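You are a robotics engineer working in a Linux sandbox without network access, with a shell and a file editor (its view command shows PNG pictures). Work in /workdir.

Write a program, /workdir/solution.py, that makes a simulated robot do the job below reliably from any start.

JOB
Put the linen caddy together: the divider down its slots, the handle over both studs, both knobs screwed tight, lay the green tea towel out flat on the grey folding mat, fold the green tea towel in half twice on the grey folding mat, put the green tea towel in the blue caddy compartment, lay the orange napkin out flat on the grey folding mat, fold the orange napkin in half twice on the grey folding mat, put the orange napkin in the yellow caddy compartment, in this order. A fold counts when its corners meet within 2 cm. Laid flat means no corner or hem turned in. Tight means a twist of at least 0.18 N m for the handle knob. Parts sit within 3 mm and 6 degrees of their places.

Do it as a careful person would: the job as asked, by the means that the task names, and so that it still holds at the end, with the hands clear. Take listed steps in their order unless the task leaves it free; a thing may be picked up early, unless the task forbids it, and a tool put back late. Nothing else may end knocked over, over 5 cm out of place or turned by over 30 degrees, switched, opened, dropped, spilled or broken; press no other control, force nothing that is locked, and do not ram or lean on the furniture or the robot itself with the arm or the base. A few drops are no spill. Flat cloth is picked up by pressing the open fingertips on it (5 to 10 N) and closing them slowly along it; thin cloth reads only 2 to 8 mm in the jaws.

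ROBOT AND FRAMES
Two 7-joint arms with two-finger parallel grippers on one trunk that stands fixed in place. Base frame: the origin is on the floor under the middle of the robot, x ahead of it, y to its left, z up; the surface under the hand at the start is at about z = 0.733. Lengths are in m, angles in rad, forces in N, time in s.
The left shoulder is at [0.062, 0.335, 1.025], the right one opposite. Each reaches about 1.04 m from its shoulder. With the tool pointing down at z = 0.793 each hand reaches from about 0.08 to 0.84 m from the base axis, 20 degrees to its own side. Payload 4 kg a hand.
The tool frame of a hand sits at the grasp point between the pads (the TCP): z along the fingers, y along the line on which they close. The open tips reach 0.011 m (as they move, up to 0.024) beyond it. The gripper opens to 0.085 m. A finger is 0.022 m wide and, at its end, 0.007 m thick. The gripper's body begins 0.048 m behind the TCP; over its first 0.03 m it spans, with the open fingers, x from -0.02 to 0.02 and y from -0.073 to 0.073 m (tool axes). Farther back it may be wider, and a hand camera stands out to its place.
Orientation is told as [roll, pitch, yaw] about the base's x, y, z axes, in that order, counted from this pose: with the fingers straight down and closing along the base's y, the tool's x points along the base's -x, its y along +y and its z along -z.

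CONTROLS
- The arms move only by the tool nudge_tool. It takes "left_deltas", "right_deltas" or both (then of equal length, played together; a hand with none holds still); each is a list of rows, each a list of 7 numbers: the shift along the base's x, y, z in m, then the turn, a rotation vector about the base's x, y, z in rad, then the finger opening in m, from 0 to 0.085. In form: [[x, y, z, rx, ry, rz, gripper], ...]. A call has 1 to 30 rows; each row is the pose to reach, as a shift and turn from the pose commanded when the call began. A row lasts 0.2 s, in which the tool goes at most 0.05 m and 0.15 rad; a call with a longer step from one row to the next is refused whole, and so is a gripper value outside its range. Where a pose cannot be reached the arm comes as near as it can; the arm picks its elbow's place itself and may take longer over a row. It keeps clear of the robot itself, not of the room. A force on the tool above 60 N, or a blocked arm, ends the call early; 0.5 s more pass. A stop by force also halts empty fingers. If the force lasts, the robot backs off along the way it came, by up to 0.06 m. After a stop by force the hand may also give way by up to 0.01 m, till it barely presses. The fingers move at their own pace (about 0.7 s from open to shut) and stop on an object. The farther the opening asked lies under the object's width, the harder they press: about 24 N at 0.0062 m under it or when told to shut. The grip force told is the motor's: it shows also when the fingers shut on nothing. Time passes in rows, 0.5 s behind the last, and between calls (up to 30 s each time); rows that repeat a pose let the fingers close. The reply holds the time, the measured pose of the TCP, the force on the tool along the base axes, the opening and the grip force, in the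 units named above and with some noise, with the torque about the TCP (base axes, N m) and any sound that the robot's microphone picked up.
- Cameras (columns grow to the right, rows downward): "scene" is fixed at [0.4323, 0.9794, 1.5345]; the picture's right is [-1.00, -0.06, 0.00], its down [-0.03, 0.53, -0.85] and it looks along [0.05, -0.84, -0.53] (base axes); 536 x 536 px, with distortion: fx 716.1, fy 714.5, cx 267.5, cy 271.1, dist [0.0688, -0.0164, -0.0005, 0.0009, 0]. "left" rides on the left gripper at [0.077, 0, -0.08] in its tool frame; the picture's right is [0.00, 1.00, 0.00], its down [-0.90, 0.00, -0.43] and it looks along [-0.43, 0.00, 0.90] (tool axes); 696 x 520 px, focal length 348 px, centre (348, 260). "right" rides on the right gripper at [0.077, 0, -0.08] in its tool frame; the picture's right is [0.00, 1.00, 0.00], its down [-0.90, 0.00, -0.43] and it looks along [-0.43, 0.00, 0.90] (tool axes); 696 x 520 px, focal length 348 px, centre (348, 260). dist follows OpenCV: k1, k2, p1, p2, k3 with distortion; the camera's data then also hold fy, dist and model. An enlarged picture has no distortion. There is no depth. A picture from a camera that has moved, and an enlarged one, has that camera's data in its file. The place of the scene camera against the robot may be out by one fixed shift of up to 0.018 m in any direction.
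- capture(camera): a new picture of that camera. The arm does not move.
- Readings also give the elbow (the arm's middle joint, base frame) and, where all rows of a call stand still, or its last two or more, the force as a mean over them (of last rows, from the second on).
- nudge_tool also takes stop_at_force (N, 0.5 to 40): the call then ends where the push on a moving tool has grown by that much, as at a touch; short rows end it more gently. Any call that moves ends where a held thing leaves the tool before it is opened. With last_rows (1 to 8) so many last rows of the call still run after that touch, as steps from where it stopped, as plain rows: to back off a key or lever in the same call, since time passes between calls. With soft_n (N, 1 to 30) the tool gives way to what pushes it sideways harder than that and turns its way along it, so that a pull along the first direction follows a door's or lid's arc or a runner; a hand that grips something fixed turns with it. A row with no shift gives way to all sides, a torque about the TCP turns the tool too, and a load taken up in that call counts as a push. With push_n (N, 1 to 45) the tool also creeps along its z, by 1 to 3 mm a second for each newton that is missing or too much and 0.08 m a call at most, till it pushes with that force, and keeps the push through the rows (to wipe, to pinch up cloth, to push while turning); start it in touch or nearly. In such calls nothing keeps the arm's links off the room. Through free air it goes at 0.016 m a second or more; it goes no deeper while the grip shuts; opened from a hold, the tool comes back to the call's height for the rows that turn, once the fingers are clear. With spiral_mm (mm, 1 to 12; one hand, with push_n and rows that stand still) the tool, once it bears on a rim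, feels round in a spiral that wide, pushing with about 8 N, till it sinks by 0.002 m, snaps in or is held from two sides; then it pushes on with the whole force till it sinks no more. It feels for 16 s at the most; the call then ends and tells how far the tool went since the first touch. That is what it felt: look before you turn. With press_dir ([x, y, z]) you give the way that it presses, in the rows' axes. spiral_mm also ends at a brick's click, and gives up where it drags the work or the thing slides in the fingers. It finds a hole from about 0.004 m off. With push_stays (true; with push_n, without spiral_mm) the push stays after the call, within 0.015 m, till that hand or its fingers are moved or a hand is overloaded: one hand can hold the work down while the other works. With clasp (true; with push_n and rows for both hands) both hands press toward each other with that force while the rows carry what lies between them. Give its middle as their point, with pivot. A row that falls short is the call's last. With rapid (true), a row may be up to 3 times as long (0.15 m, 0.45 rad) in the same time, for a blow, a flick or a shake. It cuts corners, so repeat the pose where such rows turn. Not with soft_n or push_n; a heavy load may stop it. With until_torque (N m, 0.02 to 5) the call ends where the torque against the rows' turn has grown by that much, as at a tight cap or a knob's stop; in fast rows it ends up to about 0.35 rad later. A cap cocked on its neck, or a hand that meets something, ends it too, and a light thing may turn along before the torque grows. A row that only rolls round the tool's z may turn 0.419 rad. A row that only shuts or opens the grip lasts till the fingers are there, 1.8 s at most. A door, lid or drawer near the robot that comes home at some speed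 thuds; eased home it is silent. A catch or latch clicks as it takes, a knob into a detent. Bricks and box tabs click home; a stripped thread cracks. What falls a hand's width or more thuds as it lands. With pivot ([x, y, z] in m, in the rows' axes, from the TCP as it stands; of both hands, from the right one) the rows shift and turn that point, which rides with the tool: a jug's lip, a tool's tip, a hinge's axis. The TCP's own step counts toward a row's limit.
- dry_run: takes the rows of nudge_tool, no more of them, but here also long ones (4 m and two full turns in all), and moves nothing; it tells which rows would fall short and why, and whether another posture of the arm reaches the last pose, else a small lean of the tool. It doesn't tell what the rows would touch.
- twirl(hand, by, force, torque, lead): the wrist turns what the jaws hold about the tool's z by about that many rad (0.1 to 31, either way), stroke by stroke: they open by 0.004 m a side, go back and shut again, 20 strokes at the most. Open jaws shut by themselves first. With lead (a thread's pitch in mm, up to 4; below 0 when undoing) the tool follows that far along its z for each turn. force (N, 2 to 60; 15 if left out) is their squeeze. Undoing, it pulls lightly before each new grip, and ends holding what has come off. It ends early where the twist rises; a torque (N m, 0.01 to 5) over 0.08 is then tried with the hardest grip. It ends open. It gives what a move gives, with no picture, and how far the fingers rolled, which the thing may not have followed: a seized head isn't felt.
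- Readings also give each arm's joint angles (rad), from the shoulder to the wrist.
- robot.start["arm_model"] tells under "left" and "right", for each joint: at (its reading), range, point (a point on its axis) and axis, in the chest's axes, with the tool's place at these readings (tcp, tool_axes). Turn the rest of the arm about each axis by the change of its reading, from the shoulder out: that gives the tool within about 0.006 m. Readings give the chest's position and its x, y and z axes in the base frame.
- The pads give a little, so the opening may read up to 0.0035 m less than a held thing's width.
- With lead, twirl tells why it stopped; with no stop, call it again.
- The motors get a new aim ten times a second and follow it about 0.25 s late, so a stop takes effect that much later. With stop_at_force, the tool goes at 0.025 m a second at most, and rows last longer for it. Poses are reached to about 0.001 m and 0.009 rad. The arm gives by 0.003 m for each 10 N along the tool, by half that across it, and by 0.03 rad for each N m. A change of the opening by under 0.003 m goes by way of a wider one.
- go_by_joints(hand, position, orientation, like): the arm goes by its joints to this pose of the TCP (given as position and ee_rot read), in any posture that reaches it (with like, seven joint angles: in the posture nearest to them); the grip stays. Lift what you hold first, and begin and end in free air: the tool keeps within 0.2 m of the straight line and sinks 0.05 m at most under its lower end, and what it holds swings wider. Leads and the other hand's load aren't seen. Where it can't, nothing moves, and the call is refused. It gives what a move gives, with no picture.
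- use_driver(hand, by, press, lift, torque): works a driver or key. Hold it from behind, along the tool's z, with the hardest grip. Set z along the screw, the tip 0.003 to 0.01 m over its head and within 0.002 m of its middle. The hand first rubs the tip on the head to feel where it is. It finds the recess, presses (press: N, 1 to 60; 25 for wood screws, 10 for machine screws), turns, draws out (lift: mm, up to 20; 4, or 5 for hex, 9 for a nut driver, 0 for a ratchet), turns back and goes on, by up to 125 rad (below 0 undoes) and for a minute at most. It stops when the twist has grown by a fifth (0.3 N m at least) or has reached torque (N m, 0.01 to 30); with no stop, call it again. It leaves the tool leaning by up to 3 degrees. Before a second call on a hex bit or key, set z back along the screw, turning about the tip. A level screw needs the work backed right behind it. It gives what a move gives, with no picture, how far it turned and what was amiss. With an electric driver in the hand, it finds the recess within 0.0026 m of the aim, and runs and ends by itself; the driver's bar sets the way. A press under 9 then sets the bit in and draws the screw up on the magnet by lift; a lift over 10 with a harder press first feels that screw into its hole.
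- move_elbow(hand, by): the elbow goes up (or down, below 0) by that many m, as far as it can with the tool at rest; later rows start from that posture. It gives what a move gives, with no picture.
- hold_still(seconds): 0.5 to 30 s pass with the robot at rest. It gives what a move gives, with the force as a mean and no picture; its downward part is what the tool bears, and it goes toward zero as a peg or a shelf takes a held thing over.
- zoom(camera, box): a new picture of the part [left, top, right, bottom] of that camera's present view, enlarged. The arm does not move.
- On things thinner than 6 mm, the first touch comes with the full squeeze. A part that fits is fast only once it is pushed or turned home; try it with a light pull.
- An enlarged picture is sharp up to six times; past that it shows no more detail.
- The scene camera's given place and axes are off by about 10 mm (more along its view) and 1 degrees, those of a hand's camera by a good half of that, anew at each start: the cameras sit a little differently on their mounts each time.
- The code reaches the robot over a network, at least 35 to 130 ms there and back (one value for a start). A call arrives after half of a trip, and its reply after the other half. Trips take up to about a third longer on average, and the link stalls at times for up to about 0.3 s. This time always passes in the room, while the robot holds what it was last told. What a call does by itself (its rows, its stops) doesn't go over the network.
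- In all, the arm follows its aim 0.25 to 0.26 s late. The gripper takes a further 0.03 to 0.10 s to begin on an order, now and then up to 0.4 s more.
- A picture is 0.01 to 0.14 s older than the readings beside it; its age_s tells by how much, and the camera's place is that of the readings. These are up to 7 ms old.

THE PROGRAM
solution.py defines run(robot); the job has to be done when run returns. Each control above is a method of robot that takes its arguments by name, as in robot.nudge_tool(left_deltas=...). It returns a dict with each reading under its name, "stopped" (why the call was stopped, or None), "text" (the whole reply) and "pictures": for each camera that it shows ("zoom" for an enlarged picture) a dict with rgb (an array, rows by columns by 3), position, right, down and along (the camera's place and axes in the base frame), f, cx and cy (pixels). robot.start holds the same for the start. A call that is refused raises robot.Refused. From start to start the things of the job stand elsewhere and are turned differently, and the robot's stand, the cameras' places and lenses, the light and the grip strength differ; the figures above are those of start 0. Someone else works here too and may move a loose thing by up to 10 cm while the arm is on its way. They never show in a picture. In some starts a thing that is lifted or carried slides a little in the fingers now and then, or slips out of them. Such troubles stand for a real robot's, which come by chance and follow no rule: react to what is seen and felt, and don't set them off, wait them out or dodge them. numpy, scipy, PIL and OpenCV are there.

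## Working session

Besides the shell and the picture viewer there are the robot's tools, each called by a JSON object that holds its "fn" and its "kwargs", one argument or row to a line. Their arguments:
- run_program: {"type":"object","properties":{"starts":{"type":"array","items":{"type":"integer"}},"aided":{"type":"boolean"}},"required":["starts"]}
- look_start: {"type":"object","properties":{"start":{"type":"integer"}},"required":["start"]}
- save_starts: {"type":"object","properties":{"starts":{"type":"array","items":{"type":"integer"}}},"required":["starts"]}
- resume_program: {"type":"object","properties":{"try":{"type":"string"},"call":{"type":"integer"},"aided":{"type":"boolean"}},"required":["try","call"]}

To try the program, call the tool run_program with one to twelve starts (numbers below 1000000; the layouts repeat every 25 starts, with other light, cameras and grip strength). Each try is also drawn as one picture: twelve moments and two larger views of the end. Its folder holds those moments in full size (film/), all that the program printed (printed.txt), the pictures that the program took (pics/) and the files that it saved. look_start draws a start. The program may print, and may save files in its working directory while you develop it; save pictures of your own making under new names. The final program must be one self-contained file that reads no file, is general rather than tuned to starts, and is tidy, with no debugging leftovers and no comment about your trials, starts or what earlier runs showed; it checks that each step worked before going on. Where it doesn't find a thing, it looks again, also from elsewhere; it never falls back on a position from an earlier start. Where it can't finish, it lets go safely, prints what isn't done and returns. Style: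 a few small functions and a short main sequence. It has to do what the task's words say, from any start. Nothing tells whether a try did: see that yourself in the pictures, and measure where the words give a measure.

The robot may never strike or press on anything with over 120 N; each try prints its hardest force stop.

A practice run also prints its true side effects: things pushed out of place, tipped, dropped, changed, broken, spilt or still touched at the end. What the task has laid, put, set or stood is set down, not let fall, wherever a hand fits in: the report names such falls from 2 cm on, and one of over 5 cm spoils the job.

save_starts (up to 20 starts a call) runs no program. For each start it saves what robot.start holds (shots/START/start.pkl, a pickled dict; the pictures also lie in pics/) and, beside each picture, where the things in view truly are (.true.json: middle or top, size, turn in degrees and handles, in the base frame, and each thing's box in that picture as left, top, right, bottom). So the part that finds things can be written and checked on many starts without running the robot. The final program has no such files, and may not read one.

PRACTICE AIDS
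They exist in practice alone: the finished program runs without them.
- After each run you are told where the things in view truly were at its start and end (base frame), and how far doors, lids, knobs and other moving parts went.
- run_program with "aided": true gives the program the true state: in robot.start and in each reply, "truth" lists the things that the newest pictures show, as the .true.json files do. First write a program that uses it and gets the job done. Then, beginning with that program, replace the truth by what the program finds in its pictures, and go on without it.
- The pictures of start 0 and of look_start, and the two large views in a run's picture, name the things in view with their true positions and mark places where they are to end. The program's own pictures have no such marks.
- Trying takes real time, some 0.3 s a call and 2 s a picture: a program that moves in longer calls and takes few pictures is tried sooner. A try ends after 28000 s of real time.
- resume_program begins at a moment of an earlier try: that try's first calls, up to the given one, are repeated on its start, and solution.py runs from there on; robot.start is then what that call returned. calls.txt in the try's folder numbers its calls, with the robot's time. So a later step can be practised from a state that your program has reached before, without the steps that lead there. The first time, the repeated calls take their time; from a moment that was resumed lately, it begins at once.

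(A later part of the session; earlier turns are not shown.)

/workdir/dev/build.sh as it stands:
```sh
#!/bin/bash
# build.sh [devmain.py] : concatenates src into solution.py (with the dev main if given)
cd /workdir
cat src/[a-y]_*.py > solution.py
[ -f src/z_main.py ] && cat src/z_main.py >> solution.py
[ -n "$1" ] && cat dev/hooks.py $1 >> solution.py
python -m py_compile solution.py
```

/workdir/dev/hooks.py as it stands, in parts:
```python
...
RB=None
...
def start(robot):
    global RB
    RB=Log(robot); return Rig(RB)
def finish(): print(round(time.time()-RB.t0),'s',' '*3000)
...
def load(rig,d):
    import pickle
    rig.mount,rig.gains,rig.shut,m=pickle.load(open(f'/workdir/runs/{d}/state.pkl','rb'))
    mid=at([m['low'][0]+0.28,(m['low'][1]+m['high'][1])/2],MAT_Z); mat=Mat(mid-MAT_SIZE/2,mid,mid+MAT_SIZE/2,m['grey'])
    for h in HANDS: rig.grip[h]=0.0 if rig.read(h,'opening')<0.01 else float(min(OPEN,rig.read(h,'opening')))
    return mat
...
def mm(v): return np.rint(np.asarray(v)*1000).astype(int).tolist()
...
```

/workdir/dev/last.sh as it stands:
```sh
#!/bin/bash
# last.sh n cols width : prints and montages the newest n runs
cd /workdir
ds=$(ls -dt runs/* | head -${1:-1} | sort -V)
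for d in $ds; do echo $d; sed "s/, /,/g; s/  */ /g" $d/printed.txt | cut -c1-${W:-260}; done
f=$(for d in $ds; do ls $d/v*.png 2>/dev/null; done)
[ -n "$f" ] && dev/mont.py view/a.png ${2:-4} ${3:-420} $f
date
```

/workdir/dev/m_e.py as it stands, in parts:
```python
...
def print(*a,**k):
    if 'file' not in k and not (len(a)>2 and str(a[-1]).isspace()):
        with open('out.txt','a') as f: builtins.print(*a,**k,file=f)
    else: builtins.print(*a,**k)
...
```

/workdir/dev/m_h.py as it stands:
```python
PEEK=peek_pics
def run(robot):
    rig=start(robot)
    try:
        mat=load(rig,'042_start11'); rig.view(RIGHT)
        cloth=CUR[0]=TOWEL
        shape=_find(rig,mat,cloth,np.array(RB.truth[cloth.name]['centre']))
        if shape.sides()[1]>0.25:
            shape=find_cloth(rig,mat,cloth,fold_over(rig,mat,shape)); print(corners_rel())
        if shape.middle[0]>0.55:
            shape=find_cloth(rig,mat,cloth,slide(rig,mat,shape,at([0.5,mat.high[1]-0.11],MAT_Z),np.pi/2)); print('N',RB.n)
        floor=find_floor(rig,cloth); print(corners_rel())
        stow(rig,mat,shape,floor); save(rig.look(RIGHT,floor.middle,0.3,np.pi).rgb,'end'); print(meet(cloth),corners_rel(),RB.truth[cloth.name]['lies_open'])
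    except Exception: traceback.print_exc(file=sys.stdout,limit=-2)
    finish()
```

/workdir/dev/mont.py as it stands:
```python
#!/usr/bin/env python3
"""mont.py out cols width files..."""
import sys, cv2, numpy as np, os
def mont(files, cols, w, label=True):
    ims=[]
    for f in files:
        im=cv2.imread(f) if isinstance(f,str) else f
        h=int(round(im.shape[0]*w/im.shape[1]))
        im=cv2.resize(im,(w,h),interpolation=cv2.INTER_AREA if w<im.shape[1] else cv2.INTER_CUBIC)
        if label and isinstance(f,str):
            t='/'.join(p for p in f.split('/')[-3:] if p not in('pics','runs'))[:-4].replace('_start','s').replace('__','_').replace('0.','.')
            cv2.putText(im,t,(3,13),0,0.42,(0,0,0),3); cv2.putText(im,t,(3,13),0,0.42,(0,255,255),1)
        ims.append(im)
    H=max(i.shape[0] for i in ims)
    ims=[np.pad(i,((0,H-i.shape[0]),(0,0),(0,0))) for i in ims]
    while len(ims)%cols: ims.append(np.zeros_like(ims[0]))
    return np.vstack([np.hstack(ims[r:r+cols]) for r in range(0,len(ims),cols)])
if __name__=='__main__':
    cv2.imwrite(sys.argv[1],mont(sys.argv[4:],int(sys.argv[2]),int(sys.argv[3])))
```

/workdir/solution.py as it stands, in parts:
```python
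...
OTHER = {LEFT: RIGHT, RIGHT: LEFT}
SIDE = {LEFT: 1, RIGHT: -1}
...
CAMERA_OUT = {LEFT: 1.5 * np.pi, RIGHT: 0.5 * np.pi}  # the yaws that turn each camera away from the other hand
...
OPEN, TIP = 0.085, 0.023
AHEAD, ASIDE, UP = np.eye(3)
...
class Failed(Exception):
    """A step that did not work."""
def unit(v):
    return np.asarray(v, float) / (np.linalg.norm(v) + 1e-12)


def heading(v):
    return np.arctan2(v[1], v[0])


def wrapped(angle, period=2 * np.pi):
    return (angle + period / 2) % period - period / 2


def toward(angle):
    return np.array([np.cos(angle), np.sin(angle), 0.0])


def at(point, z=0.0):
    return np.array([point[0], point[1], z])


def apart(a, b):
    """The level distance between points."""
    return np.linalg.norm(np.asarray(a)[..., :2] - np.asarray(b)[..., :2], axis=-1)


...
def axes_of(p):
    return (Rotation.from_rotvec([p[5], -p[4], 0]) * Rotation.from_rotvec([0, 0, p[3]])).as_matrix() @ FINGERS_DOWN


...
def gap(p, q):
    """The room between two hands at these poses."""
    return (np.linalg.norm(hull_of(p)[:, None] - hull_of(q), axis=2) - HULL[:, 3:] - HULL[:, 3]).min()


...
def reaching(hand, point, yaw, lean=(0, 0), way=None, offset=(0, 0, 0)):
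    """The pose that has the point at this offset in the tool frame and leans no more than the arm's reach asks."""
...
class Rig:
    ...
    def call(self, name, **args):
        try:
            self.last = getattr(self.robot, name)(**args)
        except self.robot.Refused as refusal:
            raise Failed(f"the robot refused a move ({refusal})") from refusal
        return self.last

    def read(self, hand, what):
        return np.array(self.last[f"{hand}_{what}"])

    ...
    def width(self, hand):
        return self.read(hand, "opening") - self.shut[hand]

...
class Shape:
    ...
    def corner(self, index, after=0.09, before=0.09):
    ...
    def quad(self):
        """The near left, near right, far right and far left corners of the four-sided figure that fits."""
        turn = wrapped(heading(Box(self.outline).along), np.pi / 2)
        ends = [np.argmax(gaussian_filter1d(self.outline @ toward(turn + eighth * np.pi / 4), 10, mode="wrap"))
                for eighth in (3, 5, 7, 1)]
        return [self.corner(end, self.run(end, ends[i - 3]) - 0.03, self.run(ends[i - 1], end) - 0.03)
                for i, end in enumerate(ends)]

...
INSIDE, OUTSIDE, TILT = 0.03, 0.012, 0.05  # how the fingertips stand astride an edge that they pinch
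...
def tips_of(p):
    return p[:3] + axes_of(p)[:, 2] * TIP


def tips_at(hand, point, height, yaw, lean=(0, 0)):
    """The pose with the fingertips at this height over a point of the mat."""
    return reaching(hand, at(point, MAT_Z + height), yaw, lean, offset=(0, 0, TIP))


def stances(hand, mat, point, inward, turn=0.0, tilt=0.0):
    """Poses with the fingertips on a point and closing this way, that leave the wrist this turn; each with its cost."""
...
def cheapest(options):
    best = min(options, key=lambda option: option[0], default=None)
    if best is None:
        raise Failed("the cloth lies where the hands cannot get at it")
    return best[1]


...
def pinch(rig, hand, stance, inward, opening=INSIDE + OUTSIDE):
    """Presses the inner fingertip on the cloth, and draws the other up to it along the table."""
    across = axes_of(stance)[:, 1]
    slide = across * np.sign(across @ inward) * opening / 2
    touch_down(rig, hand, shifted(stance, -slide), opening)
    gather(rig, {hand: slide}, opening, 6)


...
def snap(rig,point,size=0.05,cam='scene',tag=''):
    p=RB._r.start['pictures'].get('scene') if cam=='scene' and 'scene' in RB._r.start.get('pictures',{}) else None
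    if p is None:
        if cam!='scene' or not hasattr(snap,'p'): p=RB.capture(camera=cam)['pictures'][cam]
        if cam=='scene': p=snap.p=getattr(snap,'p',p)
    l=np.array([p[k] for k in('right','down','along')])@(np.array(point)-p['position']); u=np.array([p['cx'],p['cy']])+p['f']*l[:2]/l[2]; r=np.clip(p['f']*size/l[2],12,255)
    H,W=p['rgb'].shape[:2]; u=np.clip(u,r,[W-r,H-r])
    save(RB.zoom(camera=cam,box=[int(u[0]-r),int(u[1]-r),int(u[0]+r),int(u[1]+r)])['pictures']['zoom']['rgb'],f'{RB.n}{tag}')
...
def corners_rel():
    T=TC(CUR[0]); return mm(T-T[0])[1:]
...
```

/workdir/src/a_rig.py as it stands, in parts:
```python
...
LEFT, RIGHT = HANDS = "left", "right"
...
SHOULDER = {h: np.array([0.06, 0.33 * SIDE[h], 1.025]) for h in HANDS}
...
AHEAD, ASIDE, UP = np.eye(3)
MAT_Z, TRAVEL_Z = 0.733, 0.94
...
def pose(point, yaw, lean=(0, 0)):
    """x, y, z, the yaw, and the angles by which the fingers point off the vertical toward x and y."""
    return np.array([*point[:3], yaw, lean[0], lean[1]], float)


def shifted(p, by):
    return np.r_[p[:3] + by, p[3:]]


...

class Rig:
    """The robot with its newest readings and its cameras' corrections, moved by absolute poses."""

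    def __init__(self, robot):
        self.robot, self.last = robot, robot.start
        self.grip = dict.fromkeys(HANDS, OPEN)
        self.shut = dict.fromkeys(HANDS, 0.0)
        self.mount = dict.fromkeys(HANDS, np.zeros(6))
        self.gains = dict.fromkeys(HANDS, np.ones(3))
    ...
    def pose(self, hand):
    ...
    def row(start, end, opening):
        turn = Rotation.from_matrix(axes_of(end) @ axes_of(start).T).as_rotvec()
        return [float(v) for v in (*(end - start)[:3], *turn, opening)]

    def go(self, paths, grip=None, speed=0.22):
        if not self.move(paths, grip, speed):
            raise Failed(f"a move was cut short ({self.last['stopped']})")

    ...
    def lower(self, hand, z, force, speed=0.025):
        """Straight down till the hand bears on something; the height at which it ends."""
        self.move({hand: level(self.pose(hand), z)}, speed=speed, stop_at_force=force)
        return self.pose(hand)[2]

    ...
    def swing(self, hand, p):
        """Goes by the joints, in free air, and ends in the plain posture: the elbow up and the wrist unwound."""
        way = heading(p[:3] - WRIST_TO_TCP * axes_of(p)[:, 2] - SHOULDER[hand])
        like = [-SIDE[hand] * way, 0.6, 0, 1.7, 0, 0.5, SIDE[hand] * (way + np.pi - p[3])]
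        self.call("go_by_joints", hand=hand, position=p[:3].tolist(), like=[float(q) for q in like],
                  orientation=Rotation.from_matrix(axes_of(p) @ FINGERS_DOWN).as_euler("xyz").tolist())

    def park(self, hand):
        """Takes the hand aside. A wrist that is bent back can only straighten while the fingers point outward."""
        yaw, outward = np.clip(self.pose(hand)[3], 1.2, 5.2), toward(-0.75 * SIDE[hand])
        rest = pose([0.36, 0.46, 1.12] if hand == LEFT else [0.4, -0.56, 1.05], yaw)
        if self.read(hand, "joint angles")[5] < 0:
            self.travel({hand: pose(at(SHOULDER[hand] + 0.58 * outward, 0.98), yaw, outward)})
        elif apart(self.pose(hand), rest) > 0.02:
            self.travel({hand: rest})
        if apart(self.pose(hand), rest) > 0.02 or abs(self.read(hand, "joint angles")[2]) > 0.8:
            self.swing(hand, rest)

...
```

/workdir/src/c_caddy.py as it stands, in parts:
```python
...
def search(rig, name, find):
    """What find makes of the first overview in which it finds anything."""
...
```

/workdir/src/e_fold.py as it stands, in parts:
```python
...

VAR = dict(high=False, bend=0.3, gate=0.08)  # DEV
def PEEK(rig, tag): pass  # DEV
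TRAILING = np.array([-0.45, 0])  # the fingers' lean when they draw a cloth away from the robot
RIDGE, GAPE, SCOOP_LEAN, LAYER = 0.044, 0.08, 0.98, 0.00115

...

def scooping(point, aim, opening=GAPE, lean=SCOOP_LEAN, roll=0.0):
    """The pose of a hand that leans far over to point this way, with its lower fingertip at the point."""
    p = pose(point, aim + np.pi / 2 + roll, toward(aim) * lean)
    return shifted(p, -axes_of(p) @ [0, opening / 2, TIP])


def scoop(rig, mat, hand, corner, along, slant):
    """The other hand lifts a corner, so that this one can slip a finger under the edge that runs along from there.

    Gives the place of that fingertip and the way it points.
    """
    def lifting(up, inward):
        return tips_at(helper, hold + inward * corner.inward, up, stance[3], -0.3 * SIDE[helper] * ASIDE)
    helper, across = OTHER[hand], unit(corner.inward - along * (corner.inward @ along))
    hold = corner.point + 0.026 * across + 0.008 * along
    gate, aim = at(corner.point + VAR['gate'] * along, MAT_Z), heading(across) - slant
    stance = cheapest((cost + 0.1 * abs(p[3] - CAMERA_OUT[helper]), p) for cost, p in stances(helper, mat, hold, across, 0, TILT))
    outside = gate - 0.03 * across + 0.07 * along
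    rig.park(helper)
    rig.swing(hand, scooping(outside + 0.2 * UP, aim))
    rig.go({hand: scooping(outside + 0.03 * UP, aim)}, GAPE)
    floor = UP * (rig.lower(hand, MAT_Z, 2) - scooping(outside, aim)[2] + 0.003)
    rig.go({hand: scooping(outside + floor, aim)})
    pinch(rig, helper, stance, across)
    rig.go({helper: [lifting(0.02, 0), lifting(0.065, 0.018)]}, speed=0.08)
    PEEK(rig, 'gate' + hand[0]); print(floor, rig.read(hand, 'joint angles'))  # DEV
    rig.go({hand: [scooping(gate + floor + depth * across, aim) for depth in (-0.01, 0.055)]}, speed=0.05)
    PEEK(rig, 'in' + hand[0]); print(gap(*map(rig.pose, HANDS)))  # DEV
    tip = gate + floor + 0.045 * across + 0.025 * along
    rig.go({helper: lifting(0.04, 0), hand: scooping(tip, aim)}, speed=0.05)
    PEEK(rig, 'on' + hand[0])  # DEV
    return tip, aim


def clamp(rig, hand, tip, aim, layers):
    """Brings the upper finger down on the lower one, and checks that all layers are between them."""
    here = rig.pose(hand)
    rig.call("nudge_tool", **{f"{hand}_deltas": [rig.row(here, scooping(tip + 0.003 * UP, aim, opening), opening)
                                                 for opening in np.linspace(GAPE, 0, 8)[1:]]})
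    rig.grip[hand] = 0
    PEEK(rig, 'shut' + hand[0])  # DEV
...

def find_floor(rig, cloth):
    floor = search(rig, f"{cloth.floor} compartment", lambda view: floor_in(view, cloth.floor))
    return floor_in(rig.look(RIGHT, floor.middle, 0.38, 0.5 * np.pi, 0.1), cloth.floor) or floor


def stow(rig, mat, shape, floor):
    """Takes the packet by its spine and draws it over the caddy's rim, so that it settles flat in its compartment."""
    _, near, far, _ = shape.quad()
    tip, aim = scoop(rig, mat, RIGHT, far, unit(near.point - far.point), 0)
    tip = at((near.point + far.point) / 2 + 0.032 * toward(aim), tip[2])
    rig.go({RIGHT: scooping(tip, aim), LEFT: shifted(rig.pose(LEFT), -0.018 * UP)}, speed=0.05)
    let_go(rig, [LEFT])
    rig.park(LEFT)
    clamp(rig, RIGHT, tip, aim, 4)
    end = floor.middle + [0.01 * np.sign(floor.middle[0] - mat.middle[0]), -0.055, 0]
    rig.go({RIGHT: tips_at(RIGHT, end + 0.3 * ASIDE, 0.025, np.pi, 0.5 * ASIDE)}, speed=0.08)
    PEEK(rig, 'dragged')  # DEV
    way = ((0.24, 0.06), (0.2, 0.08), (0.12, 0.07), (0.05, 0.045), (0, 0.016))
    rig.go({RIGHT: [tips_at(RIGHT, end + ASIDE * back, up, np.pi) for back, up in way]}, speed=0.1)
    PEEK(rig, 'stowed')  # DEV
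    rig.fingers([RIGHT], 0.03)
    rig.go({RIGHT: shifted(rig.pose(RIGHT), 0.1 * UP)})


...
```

View /workdir/view/a.png

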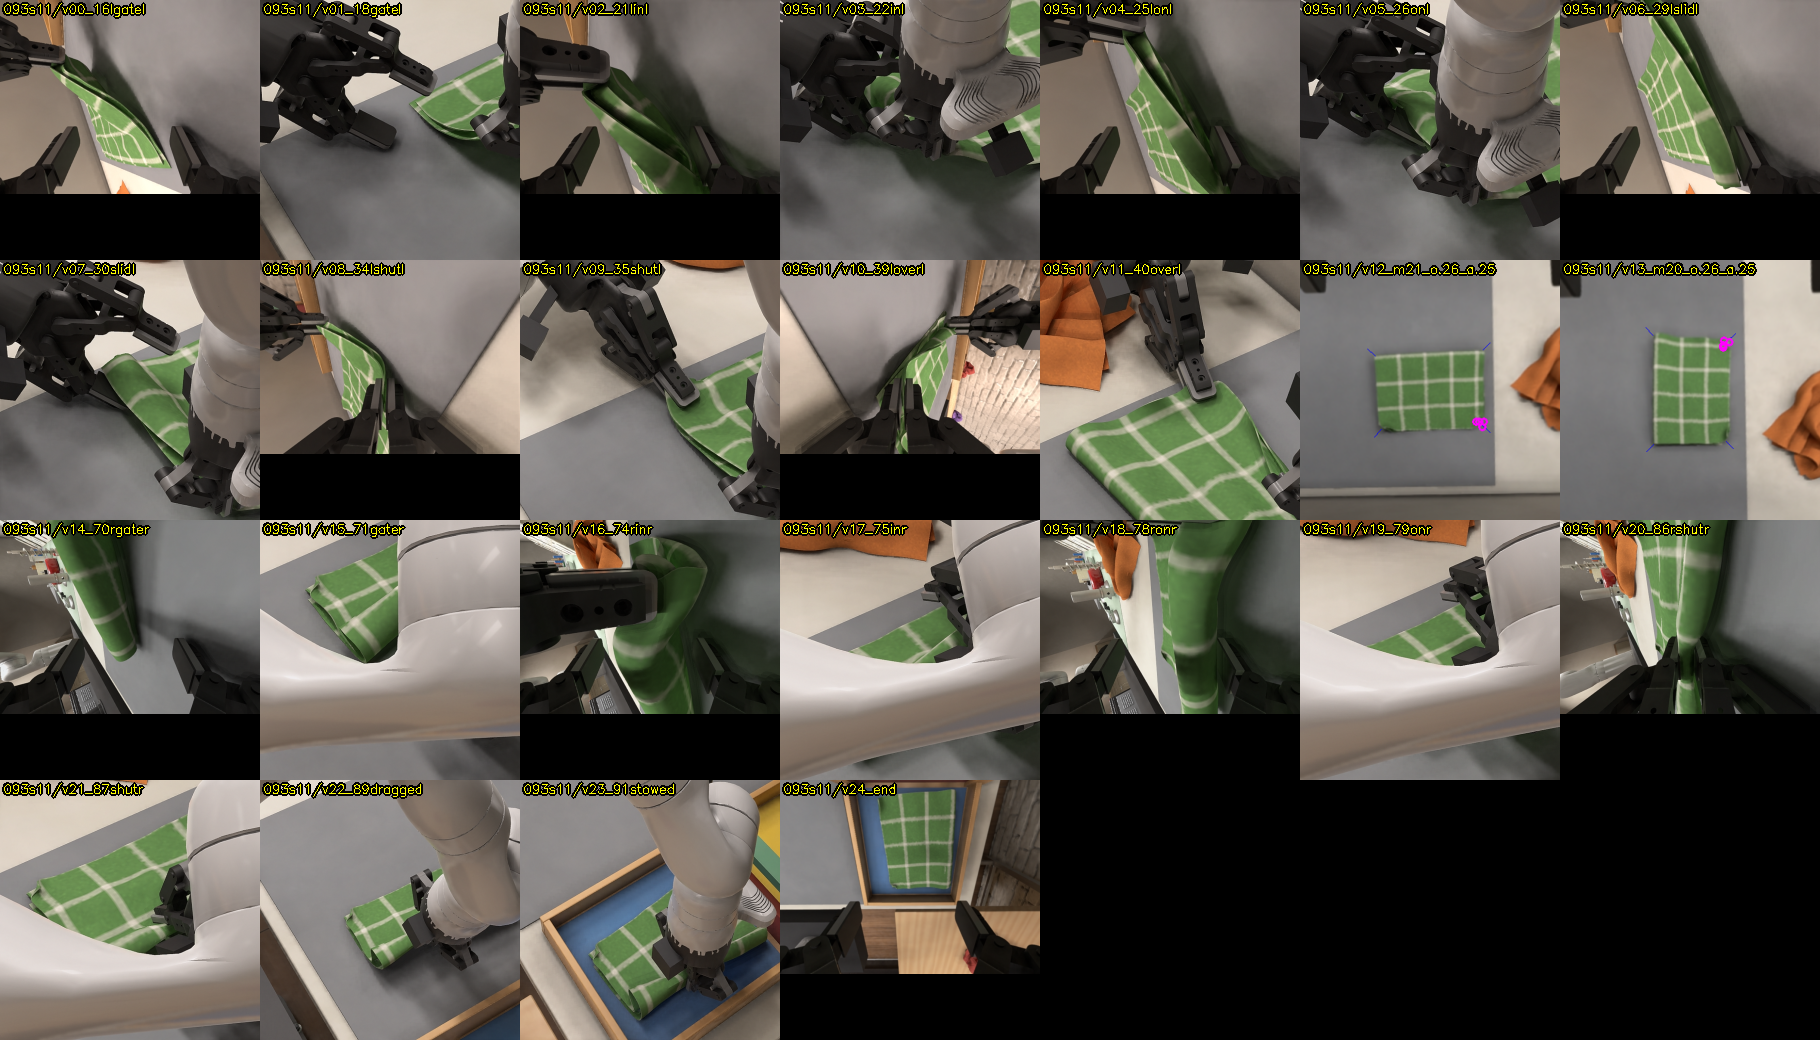

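```bash
cd /workdir
cat > dev/m_d.py <<'E'
def run(robot):
    rig=start(robot)
    try:
        mat=load(rig,'042_start11'); rig.park(RIGHT)
        rig.swing(LEFT,scooping(np.array([0.5,-0.15,0.9]),-0.5)); here=rig.pose(LEFT)
        for L in (0.98,1.15):
          for az in (0,-0.25,-0.5):
            for y in (-0.04,-0.12,-0.22):
                xs=np.arange(0.52,0.31,-0.02)
                r=RB.dry_run(left_deltas=[rig.row(here,scooping(np.array([x,y,0.737]),az,0.08,L),0.08) for x in xs])
                import re; m=re.search(r'row (\d+)',r['text']); print(L,az,y,round(xs[int(m.group(1))-1],2) if m else None,(re.findall(r'row \d+: ([^;]*)',r['text'])+[''])[0][-22:])
        for L in (0.98,1.1,1.2,1.28):
            p=scooping(np.array([0.5,-0.36,0.733]),-0.9,0.08,L); rig.go({LEFT:shifted(p,0.04*UP)},0.08); print(L,mm(rig.lower(LEFT,MAT_Z,2)-p[2])); rig.go({LEFT:shifted(p,0.04*UP)})
    except Exception: traceback.print_exc(file=sys.stdout,limit=-2)
    finish()
E
dev/build.sh dev/m_d.py
```

```text
(no output)
```

{"fn": "resume_program", "kwargs": {
  "try": "088_start11",
  "call": 257
}}

```text
start 11: the program ran to its end; ended at 571 s after 32 calls; force stops 0; side effects: none; picture: runs/094_start11/film.png
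truly, at the start (base frame, m): caddy divider middle [0.327, -0.205, 0.761], turned 87.0 degrees; caddy handle middle [0.584, -0.222, 0.741], turned 6.0 degrees; handle knob middle [0.362, -0.456, 0.744], turned 138.0 degrees; handle knob middle [0.505, -0.376, 0.744], turned 36.0 degrees; green tea towel middle [0.294, 0.027, 0.747], its own corners [[0.287, 0.116, 0.731], [0.251, 0.057, 0.733], [0.389, -0.057, 0.734], [0.313, 0.005, 0.781]], 26% lying open; grey folding mat top [0.5, -0.285, 0.733], turned -90.0 degrees; blue caddy compartment top [0.378, -0.645, 0.736], turned -90.0 degrees; orange napkin middle [0.58, 0.085, 0.746], its own corners [[0.623, 0.095, 0.732], [0.668, 0.046, 0.734], [0.582, -0.029, 0.731], [0.518, 0.2, 0.732]], 31% lying open; yellow caddy compartment top [0.621, -0.645, 0.736], turned -90.0 degrees; linen caddy middle [0.49, -0.645, 0.805], turned -90.0 degrees; fountain tower middle [0.44, 0.278, 0.797], turned -90.0 degrees; fountain auger middle [0.535, 0.297, 0.819], turned -90.0 degrees; small tier middle [0.325, 0.293, 0.743], turned -90.0 degrees
truly, at the end (base frame, m): caddy divider middle [0.51, -0.646, 0.764], turned 90.0 degrees; caddy handle middle [0.51, -0.645, 0.858], turned 90.0 degrees; handle knob middle [0.51, -0.762, 0.883], turned 138.0 degrees; handle knob middle [0.51, -0.528, 0.883], turned 36.0 degrees; green tea towel middle [0.515, -0.178, 0.735], its own corners [[0.662, -0.078, 0.734], [0.367, -0.077, 0.734], [0.375, -0.077, 0.736], [0.665, -0.092, 0.736]], 51% lying open; grey folding mat top [0.5, -0.285, 0.733], turned -90.0 degrees; blue caddy compartment top [0.378, -0.644, 0.736], turned -90.0 degrees; orange napkin middle [0.58, 0.084, 0.745], its own corners [[0.625, 0.094, 0.731], [0.668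, 0.046, 0.732], [0.583, -0.028, 0.731], [0.517, 0.2, 0.732]], 31% lying open; yellow caddy compartment top [0.621, -0.645, 0.736], turned -90.0 degrees; linen caddy middle [0.49, -0.644, 0.805], turned -90.0 degrees
```

```bash
cd /workdir; W=250 dev/last.sh 1 7 260
```

```text
runs/094_start11
0.98 0 -0.04 None 
0.98 0 -0.12 None 
0.98 0 -0.22 None 
0.98 -0.25 -0.04 None 
0.98 -0.25 -0.12 None 
0.98 -0.25 -0.22 None 
0.98 -0.5 -0.04 None 
0.98 -0.5 -0.12 None 
0.98 -0.5 -0.22 None 
1.15 0 -0.04 None 
1.15 0 -0.12 None 
1.15 0 -0.22 None 
1.15 -0.25 -0.04 None 
1.15 -0.25 -0.12 None 
1.15 -0.25 -0.22 None 
1.15 -0.5 -0.04 None 
1.15 -0.5 -0.12 None 
1.15 -0.5 -0.22 None 
0.98 1
1.1 3
1.2 8
1.28 13
23 s 
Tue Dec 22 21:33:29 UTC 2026
```

```bash
cd /workdir; grep dry_run runs/094_start11/log.txt | sed 's/.*left_deltas.: 11}//' | cut -c1-260; sed -n 2,3p runs/094_start11/log.txt | cut -c1-600
```

```text
 {'every row is in reach': ''}
 {'every row is in reach': ''}
 {'every row is in reach': ''}
 {'every row is in reach': ''}
 {'every row is in reach': ''}
 {'every row is in reach': ''}
 {'every row is in reach': ''}
 {'every row is in reach': ''}
 {'every row is in reach': ''}
 {'every row is in reach': ''}
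 {'every row is in reach': ''}
 {'every row is in reach': ''}
 {'every row is in reach': ''}
 {'every row is in reach': ''}
 {'every row is in reach': ''}
 {'every row is in reach': ''}
 {'every row is in reach': ''}
 {'every row is in reach': ''}
2 t=547.9 (5.0s) go_by_joints {'hand': 'left','position': [0.503,-0.152,0.946],'like': [1.026,0.6,0.0,1.7,0.0,0.5,1.045],'orientation': [-0.98,0.0,1.071]} | L p[0.5031,-0.1512,0.9457] r[-0.977,0.005,1.073] F[0.3,0.4,0.2] M[-0.02,-0.01,-0.01] o0.0452 g0.2 q7=1.457
3 t=547.9 (0.3s) dry_run {'left_deltas': 11} {'every row is in reach': ''}
```

```bash
cd /workdir; python - <<'E'
s=open('src/e_fold.py').read()
a=s.index("def scooping("); b=s.index("def find_floor(")
s=s[:a]+'''def scooping(point, aim, opening=GAPE, lean=SCOOP_LEAN, roll=0.0):
    """The pose of a hand that leans far over to point this way, with its lower fingertip at the point."""
    p = pose(point, aim + np.pi / 2 + roll, toward(aim) * lean)
    return shifted(p, -axes_of(p) @ [0, opening / 2, TIP - 0.012 * (opening / OPEN) ** 3])


def scoop(rig, mat, hand, corner, along):
    """The other hand lifts a corner, so that this one can slip a finger under the edge that runs along from there.

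    Gives the height at which that fingertip just clears the mat.
    """
    def lifting(up, inward):
        return tips_at(helper, hold + inward * corner.inward, up, stance[3], -0.3 * SIDE[helper] * ASIDE)

    def under(depth, aside, z):
        return scooping(at(corner.point + depth * across + aside * along, z), heading(across))
    helper, across = OTHER[hand], unit(corner.inward - along * (corner.inward @ along))
    hold = corner.point + 0.026 * across + 0.008 * along
    stance = cheapest((cost + 0.1 * abs(p[3] - CAMERA_OUT[helper]), p)
                      for cost, p in stances(helper, mat, hold, across, 0, TILT))
    rig.park(helper)
    rig.swing(hand, scooping(corner.point + 0.04 * across + 0.13 * along + 0.13 * UP, heading(across) - 0.6))
    rig.go({hand: under(-0.03, 0.13, MAT_Z + 0.03)}, GAPE)
    z = rig.lower(hand, MAT_Z, 2) - under(0, 0, 0)[2] + 0.003
    rig.go({hand: under(-0.03, 0.13, z)})
    pinch(rig, helper, stance, across)
    rig.go({helper: [lifting(0.02, 0), lifting(0.065, 0.018)]}, speed=0.08)
    print(z, rig.read(hand, 'joint angles'), gap(*map(rig.pose, HANDS)))  # DEV
    rig.go({hand: [under(-0.015, 0.085, z), under(0.05, 0.085, z)]}, speed=0.05)
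    PEEK(rig, 'in' + hand[0]); print(gap(*map(rig.pose, HANDS)))  # DEV
    rig.go({helper: lifting(0.04, 0), hand: under(0.045, 0.1, z)}, speed=0.05)
    return z


def clamp(rig, hand, tip, aim, layers):
    """Brings the upper finger down on the lower one, and checks that all layers are between them."""
    here = rig.pose(hand)
    rig.call("nudge_tool", **{f"{hand}_deltas": [rig.row(here, scooping(tip + 0.003 * UP, aim, opening), opening)
                                                 for opening in np.linspace(GAPE, 0, 9)[1:]]})
    rig.grip[hand] = 0
    PEEK(rig, 'shut' + hand[0])  # DEV
    if rig.width(hand) < (layers - 0.45) * LAYER:
        raise Failed("not all layers are in the fingers")


def fold_over(rig, mat, shape):
    """Turns the near half over onto the far half like a page: the left hand has its open corner, the right the other."""
    def turning(start, end, part):
        reach = (1 - 0.1 * abs(np.sin(2 * np.pi * part))) * np.exp(1j * np.pi * part)
        return (start + end) / 2 + (start - end) / 2 * reach.real + (apart(start, end) / 2 - 0.012) * reach.imag * UP
    near_l, near_r, far_r, far_l = shape.quad()
    left = unit(near_l.point - near_r.point)
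    ahead, aim = np.cross(left, UP), heading(-left) + 0.3
    z = scoop(rig, mat, LEFT, near_r, left)
    start, end = at(near_l.point + 0.02 * ahead - 0.035 * left, z), far_l.point - 0.018 * ahead - 0.03 * left
    rig.go({LEFT: scooping(start + 0.016 * ahead + 0.008 * left, heading(ahead)),
            RIGHT: shifted(rig.pose(RIGHT), -0.015 * UP - 0.006 * left)}, speed=0.05)
    PEEK(rig, 'slidl')  # DEV
    rig.go({LEFT: [scooping(start + (0.016 * ahead + 0.008 * left) * rest, aim + wrapped(heading(ahead) - aim) * rest)
                   for rest in (0.8, 0.6, 0.4, 0.2, 0)]})
    PEEK(rig, 'turnl')  # DEV
    clamp(rig, LEFT, start, aim, 2)
    rig.go({LEFT: [scooping(start + 0.003 * UP, aim, 0, lean) for lean in (VAR['bend'], SCOOP_LEAN)]})
    held, parts = rig.pose(RIGHT), np.linspace(0, 1, 17)[1:]
    spine = at(tips_of(held), MAT_Z + 0.012), at(far_r.point - 0.026 * ahead + 0.002 * left, MAT_Z + 0.012)
    rig.go({LEFT: [scooping(turning(at(start, MAT_Z + 0.016), at(end, MAT_Z + 0.016), part), aim - 0.47 * part,
                            0, SCOOP_LEAN, np.pi * part) for part in parts],
            RIGHT: [reaching(RIGHT, turning(*spine, part), held[3], held[4:], offset=(0, 0, TIP)) for part in parts]},
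           speed=0.08)
    PEEK(rig, 'overl')  # DEV
    here = rig.pose(LEFT)
    rig.go({LEFT: shifted(here, 0.012 * axes_of(here)[:, 1]), RIGHT: rig.pose(RIGHT)}, 0.024, speed=0.03)
    rig.go({h: [shifted(rig.pose(h), 0.04 * left * (h == LEFT) + up * UP) for up in (0.003, 0.06)] for h in HANDS}, speed=0.08)
    return shape.middle + 0.07 * ahead


'''+s[b:]
s=s.replace("0.08, 0.98,","0.08, 1.08,")
s=s.replace("""    tip, aim = scoop(rig, mat, RIGHT, far, unit(near.point - far.point), 0)
    tip = at((near.point + far.point) / 2 + 0.032 * toward(aim), tip[2])
""","""    aim, z = heading(far.point - near.point) + np.pi / 2, scoop(rig, mat, RIGHT, far, unit(near.point - far.point))
    tip = at((near.point + far.point) / 2 + 0.032 * toward(aim), z)
""").replace("bend=0.3","bend=1.0")
open('src/e_fold.py','w').write(s)
s=open('dev/m_h.py').read()
s=s.replace("print(corners_rel())\n        if shape.middle[0]>0.55:","print(corners_rel()); snap(rig,shape.middle,0.12); return finish()\n        if shape.middle[0]>0.55:")
open('dev/m_h.py','w').write(s)
E
dev/build.sh; python - <<'E'
import sys; sys.path.insert(0,'/workdir')
from solution import *
for d,a,up,inw in((-0.03,.13,0,0),(-.015,.085,.065,.018),(.05,.085,.065,.018),(.045,.1,.04,0),(.036,.127,.025,-.005)):
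  for lean in (0,.3,.6):
    L=scooping(np.array([.385+d,-.28+a,.739]),0); R=tips_at(RIGHT,[.385+.026+inw*.7,-.28+.008+inw*.7],up,np.pi/2,(0,lean)); print(round(gap(L,R)*1000),end=' ')
  print()
E
dev/build.sh dev/m_h.py
```

```text
39 53 70 
29 45 44 
1 -1 -2 
-12 -1 10 
-2 20 40 
```

{"fn": "resume_program", "kwargs": {
  "try": "088_start11",
  "call": 257,
  "aided": true
}}

```text
start 11: the program ran to its end; ended at 546 s after 6 calls; force stops 0; side effects: none; picture: runs/095_start11/film.png
truly, at the start (base frame, m): caddy divider middle [0.327, -0.205, 0.761], turned 87.0 degrees; caddy handle middle [0.584, -0.222, 0.741], turned 6.0 degrees; handle knob middle [0.362, -0.456, 0.744], turned 138.0 degrees; handle knob middle [0.505, -0.376, 0.744], turned 36.0 degrees; green tea towel middle [0.294, 0.027, 0.747], its own corners [[0.287, 0.116, 0.731], [0.251, 0.057, 0.733], [0.389, -0.057, 0.734], [0.313, 0.005, 0.781]], 26% lying open; grey folding mat top [0.5, -0.285, 0.733], turned -90.0 degrees; blue caddy compartment top [0.378, -0.645, 0.736], turned -90.0 degrees; orange napkin middle [0.58, 0.085, 0.746], its own corners [[0.623, 0.095, 0.732], [0.668, 0.046, 0.734], [0.582, -0.029, 0.731], [0.518, 0.2, 0.732]], 31% lying open; yellow caddy compartment top [0.621, -0.645, 0.736], turned -90.0 degrees; linen caddy middle [0.49, -0.645, 0.805], turned -90.0 degrees; fountain tower middle [0.44, 0.278, 0.797], turned -90.0 degrees; fountain auger middle [0.535, 0.297, 0.819], turned -90.0 degrees; small tier middle [0.325, 0.293, 0.743], turned -90.0 degrees
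truly, at the end (base frame, m): caddy divider middle [0.51, -0.646, 0.764], turned 90.0 degrees; caddy handle middle [0.51, -0.645, 0.858], turned 90.0 degrees; handle knob middle [0.51, -0.762, 0.883], turned 138.0 degrees; handle knob middle [0.51, -0.528, 0.883], turned 36.0 degrees; green tea towel middle [0.515, -0.178, 0.735], its own corners [[0.662, -0.078, 0.734], [0.367, -0.077, 0.734], [0.375, -0.077, 0.736], [0.665, -0.092, 0.736]], 51% lying open; grey folding mat top [0.5, -0.285, 0.733], turned -90.0 degrees; blue caddy compartment top [0.378, -0.644, 0.736], turned -90.0 degrees; orange napkin middle [0.58, 0.084, 0.745], its own corners [[0.625, 0.094, 0.731], [0.668, 0.046, 0.732], [0.583, -0.028, 0.731], [0.517, 0.2, 0.732]], 31% lying open; yellow caddy compartment top [0.621, -0.645, 0.736], turned -90.0 degrees; linen caddy middle [0.49, -0.644, 0.805], turned -90.0 degrees; fountain base middle [0.44, 0.533, 0.772], turned -90.0 degrees; fountain tower middle [0.44, 0.278, 0.797], turned -90.0 degrees; fountain crown middle [0.3, 0.398, 0.742], turned -90.0 degrees; tier spacer middle [0.29, 0.492, 0.738], turned -90.0 degrees; medium tier middle [0.425, 0.383, 0.743], turned -90.0 degrees; fountain auger middle [0.535, 0.297, 0.819], turned -90.0 degrees
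```

```bash
cd /workdir; W=250 dev/last.sh 1 6 300
```

```text
runs/095_start11
Traceback (most recent call last):
Refused: it found no way there; nothing moved

The above exception was the direct cause of the following exception:

Traceback (most recent call last):
 File "solution.py",line 1185,in _c
 r=_call(self,name,**a)
 File "solution.py",line 136,in call
 raise Failed(f"the robot refused a move ({refusal})") from refusal
<run_path>.Failed: the robot refused a move (it found no way there; nothing moved)
5 s 
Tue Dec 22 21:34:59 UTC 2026
```

View /workdir/view/a.png

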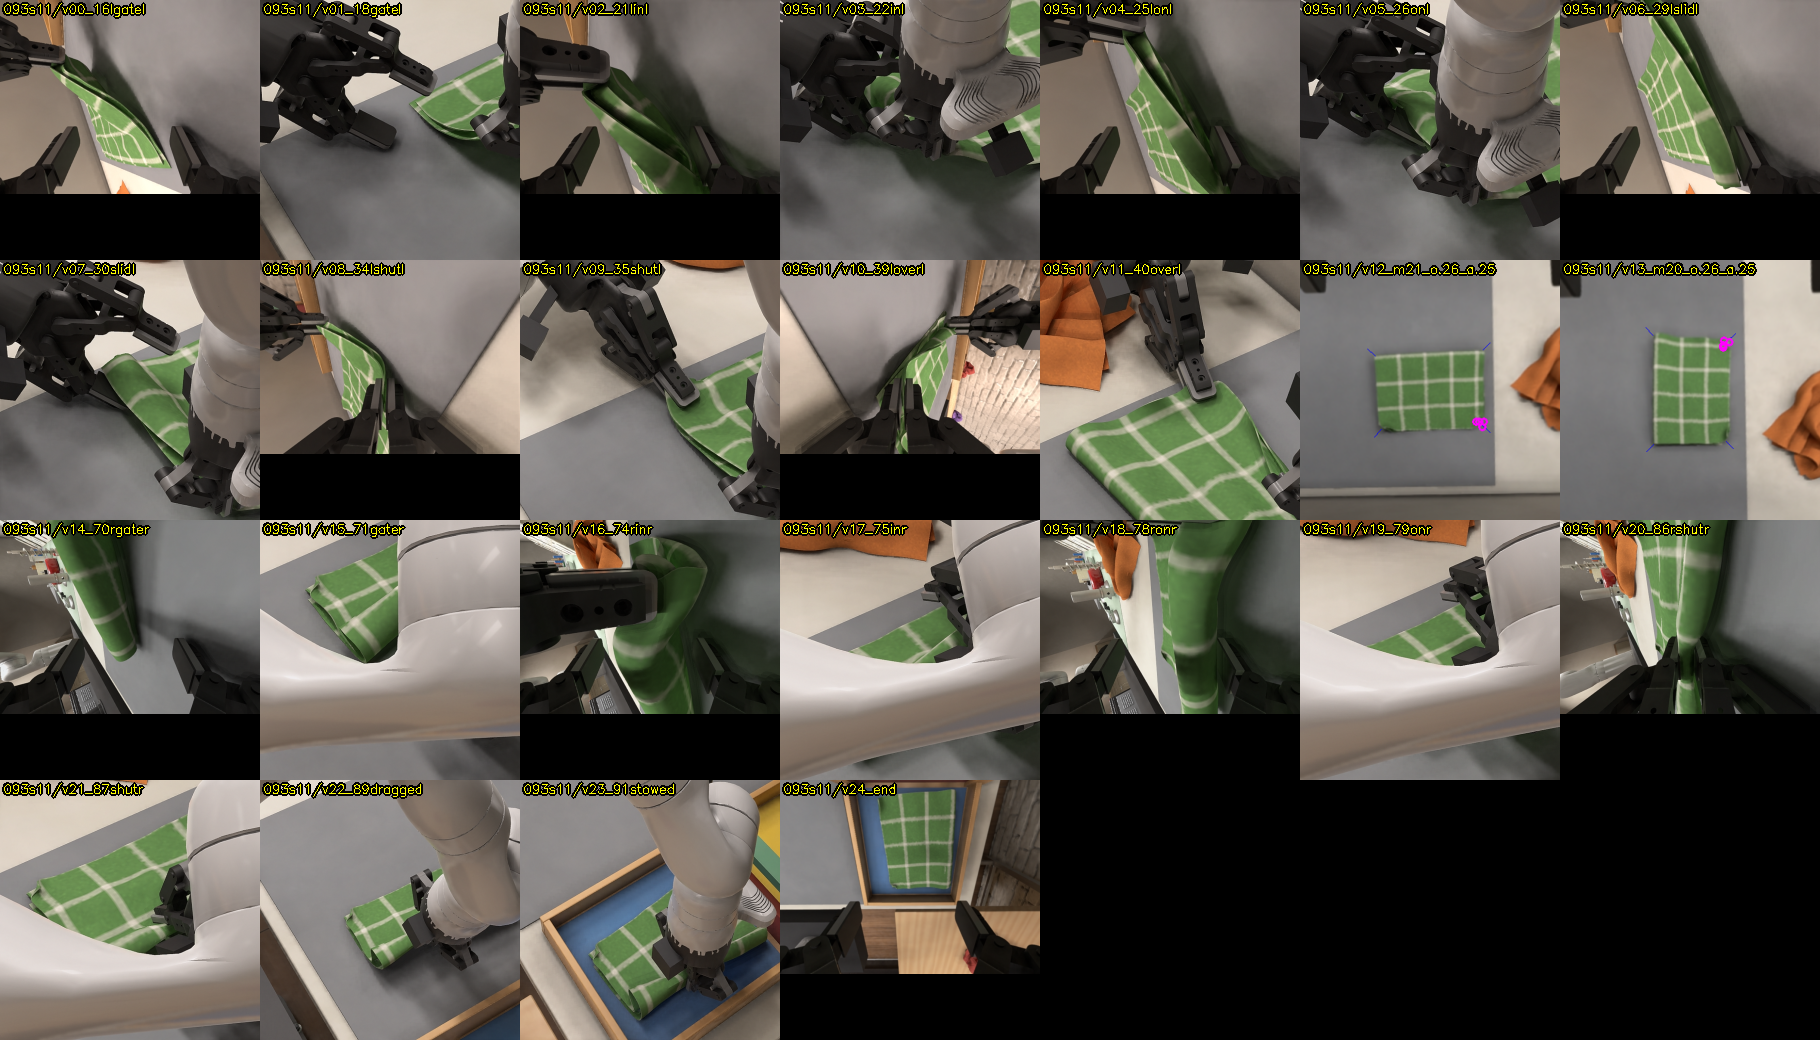

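```bash
cd /workdir; sed -i 's#^cd /workdir#cd /workdir; rm -f view/a.png#' dev/last.sh; python - <<'E'
s=open('src/a_rig.py').read()
s=s.replace('''        yaw, outward = np.clip(self.pose(hand)[3], 1.2, 5.2), toward(-0.75 * SIDE[hand])
        rest = pose([0.36, 0.46, 1.12] if hand == LEFT else [0.4, -0.56, 1.05], yaw)
''','''        rest = pose([0.36, 0.46, 1.12] if hand == LEFT else [0.4, -0.56, 1.05], np.clip(self.pose(hand)[3], 1.2, 5.2))
''').replace("pose(at(SHOULDER[hand] + 0.58 * outward, 0.98), yaw, outward)})","bent_back(hand, rest[3])})")
s=s.replace('''class Rig:''','''def bent_back(hand, yaw):
    """A pose in free air with the fingers pointing outward, the only way that the wrist bends back and straightens."""
    outward = toward(-0.75 * SIDE[hand])
    return pose(at(SHOULDER[hand] + 0.6 * outward, 0.96), yaw, outward)


class Rig:''').replace('''        """Takes the hand aside. A wrist that is bent back can only straighten while the fingers point outward."""
''','')
open('src/a_rig.py','w').write(s)
s=open('src/e_fold.py').read()
s=s.replace("""    rig.swing(hand, scooping(corner.point + 0.04 * across + 0.13 * along + 0.13 * UP, heading(across) - 0.6))
    rig.go({hand: under(-0.03, 0.13, MAT_Z + 0.03)}, GAPE)
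""","""    if hand == LEFT:
        rig.swing(LEFT, bent_back(LEFT, 1.2))
    rig.go({hand: [under(0.1, 0.13, MAT_Z + 0.05), under(-0.03, 0.13, MAT_Z + 0.025)]}, GAPE)
""").replace("aside * along, z), heading(across))","aside * along, z), heading(across) - 0.25)").replace("-0.3 * SIDE[helper] * ASIDE","0.4 * along")
s=s.replace("0.008 * left, heading(ahead)),","0.008 * left, aim + 1),").replace("aim + wrapped(heading(ahead) - aim) * rest","aim + rest")
open('src/e_fold.py','w').write(s)
E
sed -i 's/traceback.print_exc(file=sys.stdout,limit=-2)/print(traceback.format_exc(chain=False)[-700:])/' dev/m_h.py
dev/build.sh dev/m_h.py
```

```text
(no output)
```

{"fn": "resume_program", "kwargs": {
  "try": "088_start11",
  "call": 257,
  "aided": true
}}

```text
start 11: the program ran to its end; ended at 611 s after 44 calls; force stops 0; side effects: none; picture: runs/096_start11/film.png
truly, at the start (base frame, m): caddy divider middle [0.327, -0.205, 0.761], turned 87.0 degrees; caddy handle middle [0.584, -0.222, 0.741], turned 6.0 degrees; handle knob middle [0.362, -0.456, 0.744], turned 138.0 degrees; handle knob middle [0.505, -0.376, 0.744], turned 36.0 degrees; green tea towel middle [0.294, 0.027, 0.747], its own corners [[0.287, 0.116, 0.731], [0.251, 0.057, 0.733], [0.389, -0.057, 0.734], [0.313, 0.005, 0.781]], 26% lying open; grey folding mat top [0.5, -0.285, 0.733], turned -90.0 degrees; blue caddy compartment top [0.378, -0.645, 0.736], turned -90.0 degrees; orange napkin middle [0.58, 0.085, 0.746], its own corners [[0.623, 0.095, 0.732], [0.668, 0.046, 0.734], [0.582, -0.029, 0.731], [0.518, 0.2, 0.732]], 31% lying open; yellow caddy compartment top [0.621, -0.645, 0.736], turned -90.0 degrees; linen caddy middle [0.49, -0.645, 0.805], turned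 -90.0 degrees; fountain tower middle [0.44, 0.278, 0.797], turned -90.0 degrees; fountain auger middle [0.535, 0.297, 0.819], turned -90.0 degrees; small tier middle [0.325, 0.293, 0.743], turned -90.0 degrees
truly, at the end (base frame, m): caddy divider middle [0.51, -0.646, 0.764], turned 90.0 degrees; caddy handle middle [0.51, -0.645, 0.858], turned 90.0 degrees; handle knob middle [0.51, -0.762, 0.883], turned 138.0 degrees; handle knob middle [0.51, -0.528, 0.883], turned 36.0 degrees; green tea towel middle [0.592, -0.184, 0.738], its own corners [[0.656, -0.083, 0.734], [0.664, -0.086, 0.751], [0.663, -0.09, 0.737], [0.658, -0.095, 0.736]], 25% lying open; grey folding mat top [0.5, -0.285, 0.733], turned -90.0 degrees; blue caddy compartment top [0.378, -0.644, 0.736], turned -90.0 degrees; orange napkin middle [0.58, 0.084, 0.745], its own corners [[0.625, 0.094, 0.731], [0.668, 0.046, 0.732], [0.583, -0.028, 0.731], [0.517, 0.2, 0.732]], 31% lying open; yellow caddy compartment top [0.621, -0.645, 0.736], turned -90.0 degrees; fountain base middle [0.44, 0.533, 0.772], turned -90.0 degrees; fountain tower middle [0.44, 0.278, 0.797], turned -90.0 degrees; fountain crown middle [0.3, 0.398, 0.742], turned -90.0 degrees; tier spacer middle [0.29, 0.492, 0.738], turned -90.0 degrees; medium tier middle [0.425, 0.383, 0.743], turned -90.0 degrees; fountain auger middle [0.535, 0.297, 0.819], turned -90.0 degrees; tier spacer middle [0.29, 0.572, 0.738], turned -90.0 degrees
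```

```bash
cd /workdir; W=250 dev/last.sh 1 6 300
```

```text
runs/096_start11
r6.8 0.7433965295590412 [ 1.524 1.035 0. 1.92 -1.396 -1.037 1.782] 0.08924049294881807
inl 80.0 [[-296,-16,0],[-291,-21,2],[2,-13,2]]
0.017290006479406456
slidl 79.7 [[-287,-6,30],[-286,-17,34],[2,-13,2]]
turnl 80.4 [[-290,-15,20],[-289,-24,24],[2,-12,2]]
shutl 2.8 [[-291,-17,23],[-289,-24,20],[2,-12,2]]
overl 2.8 [[8,-4,28],[2,-10,23],[2,-11,2]]
|10@43 o25_m19 [[8,-3,17],[7,-7,3],[2,-12,2]]
95 s 
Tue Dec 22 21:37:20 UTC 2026
```

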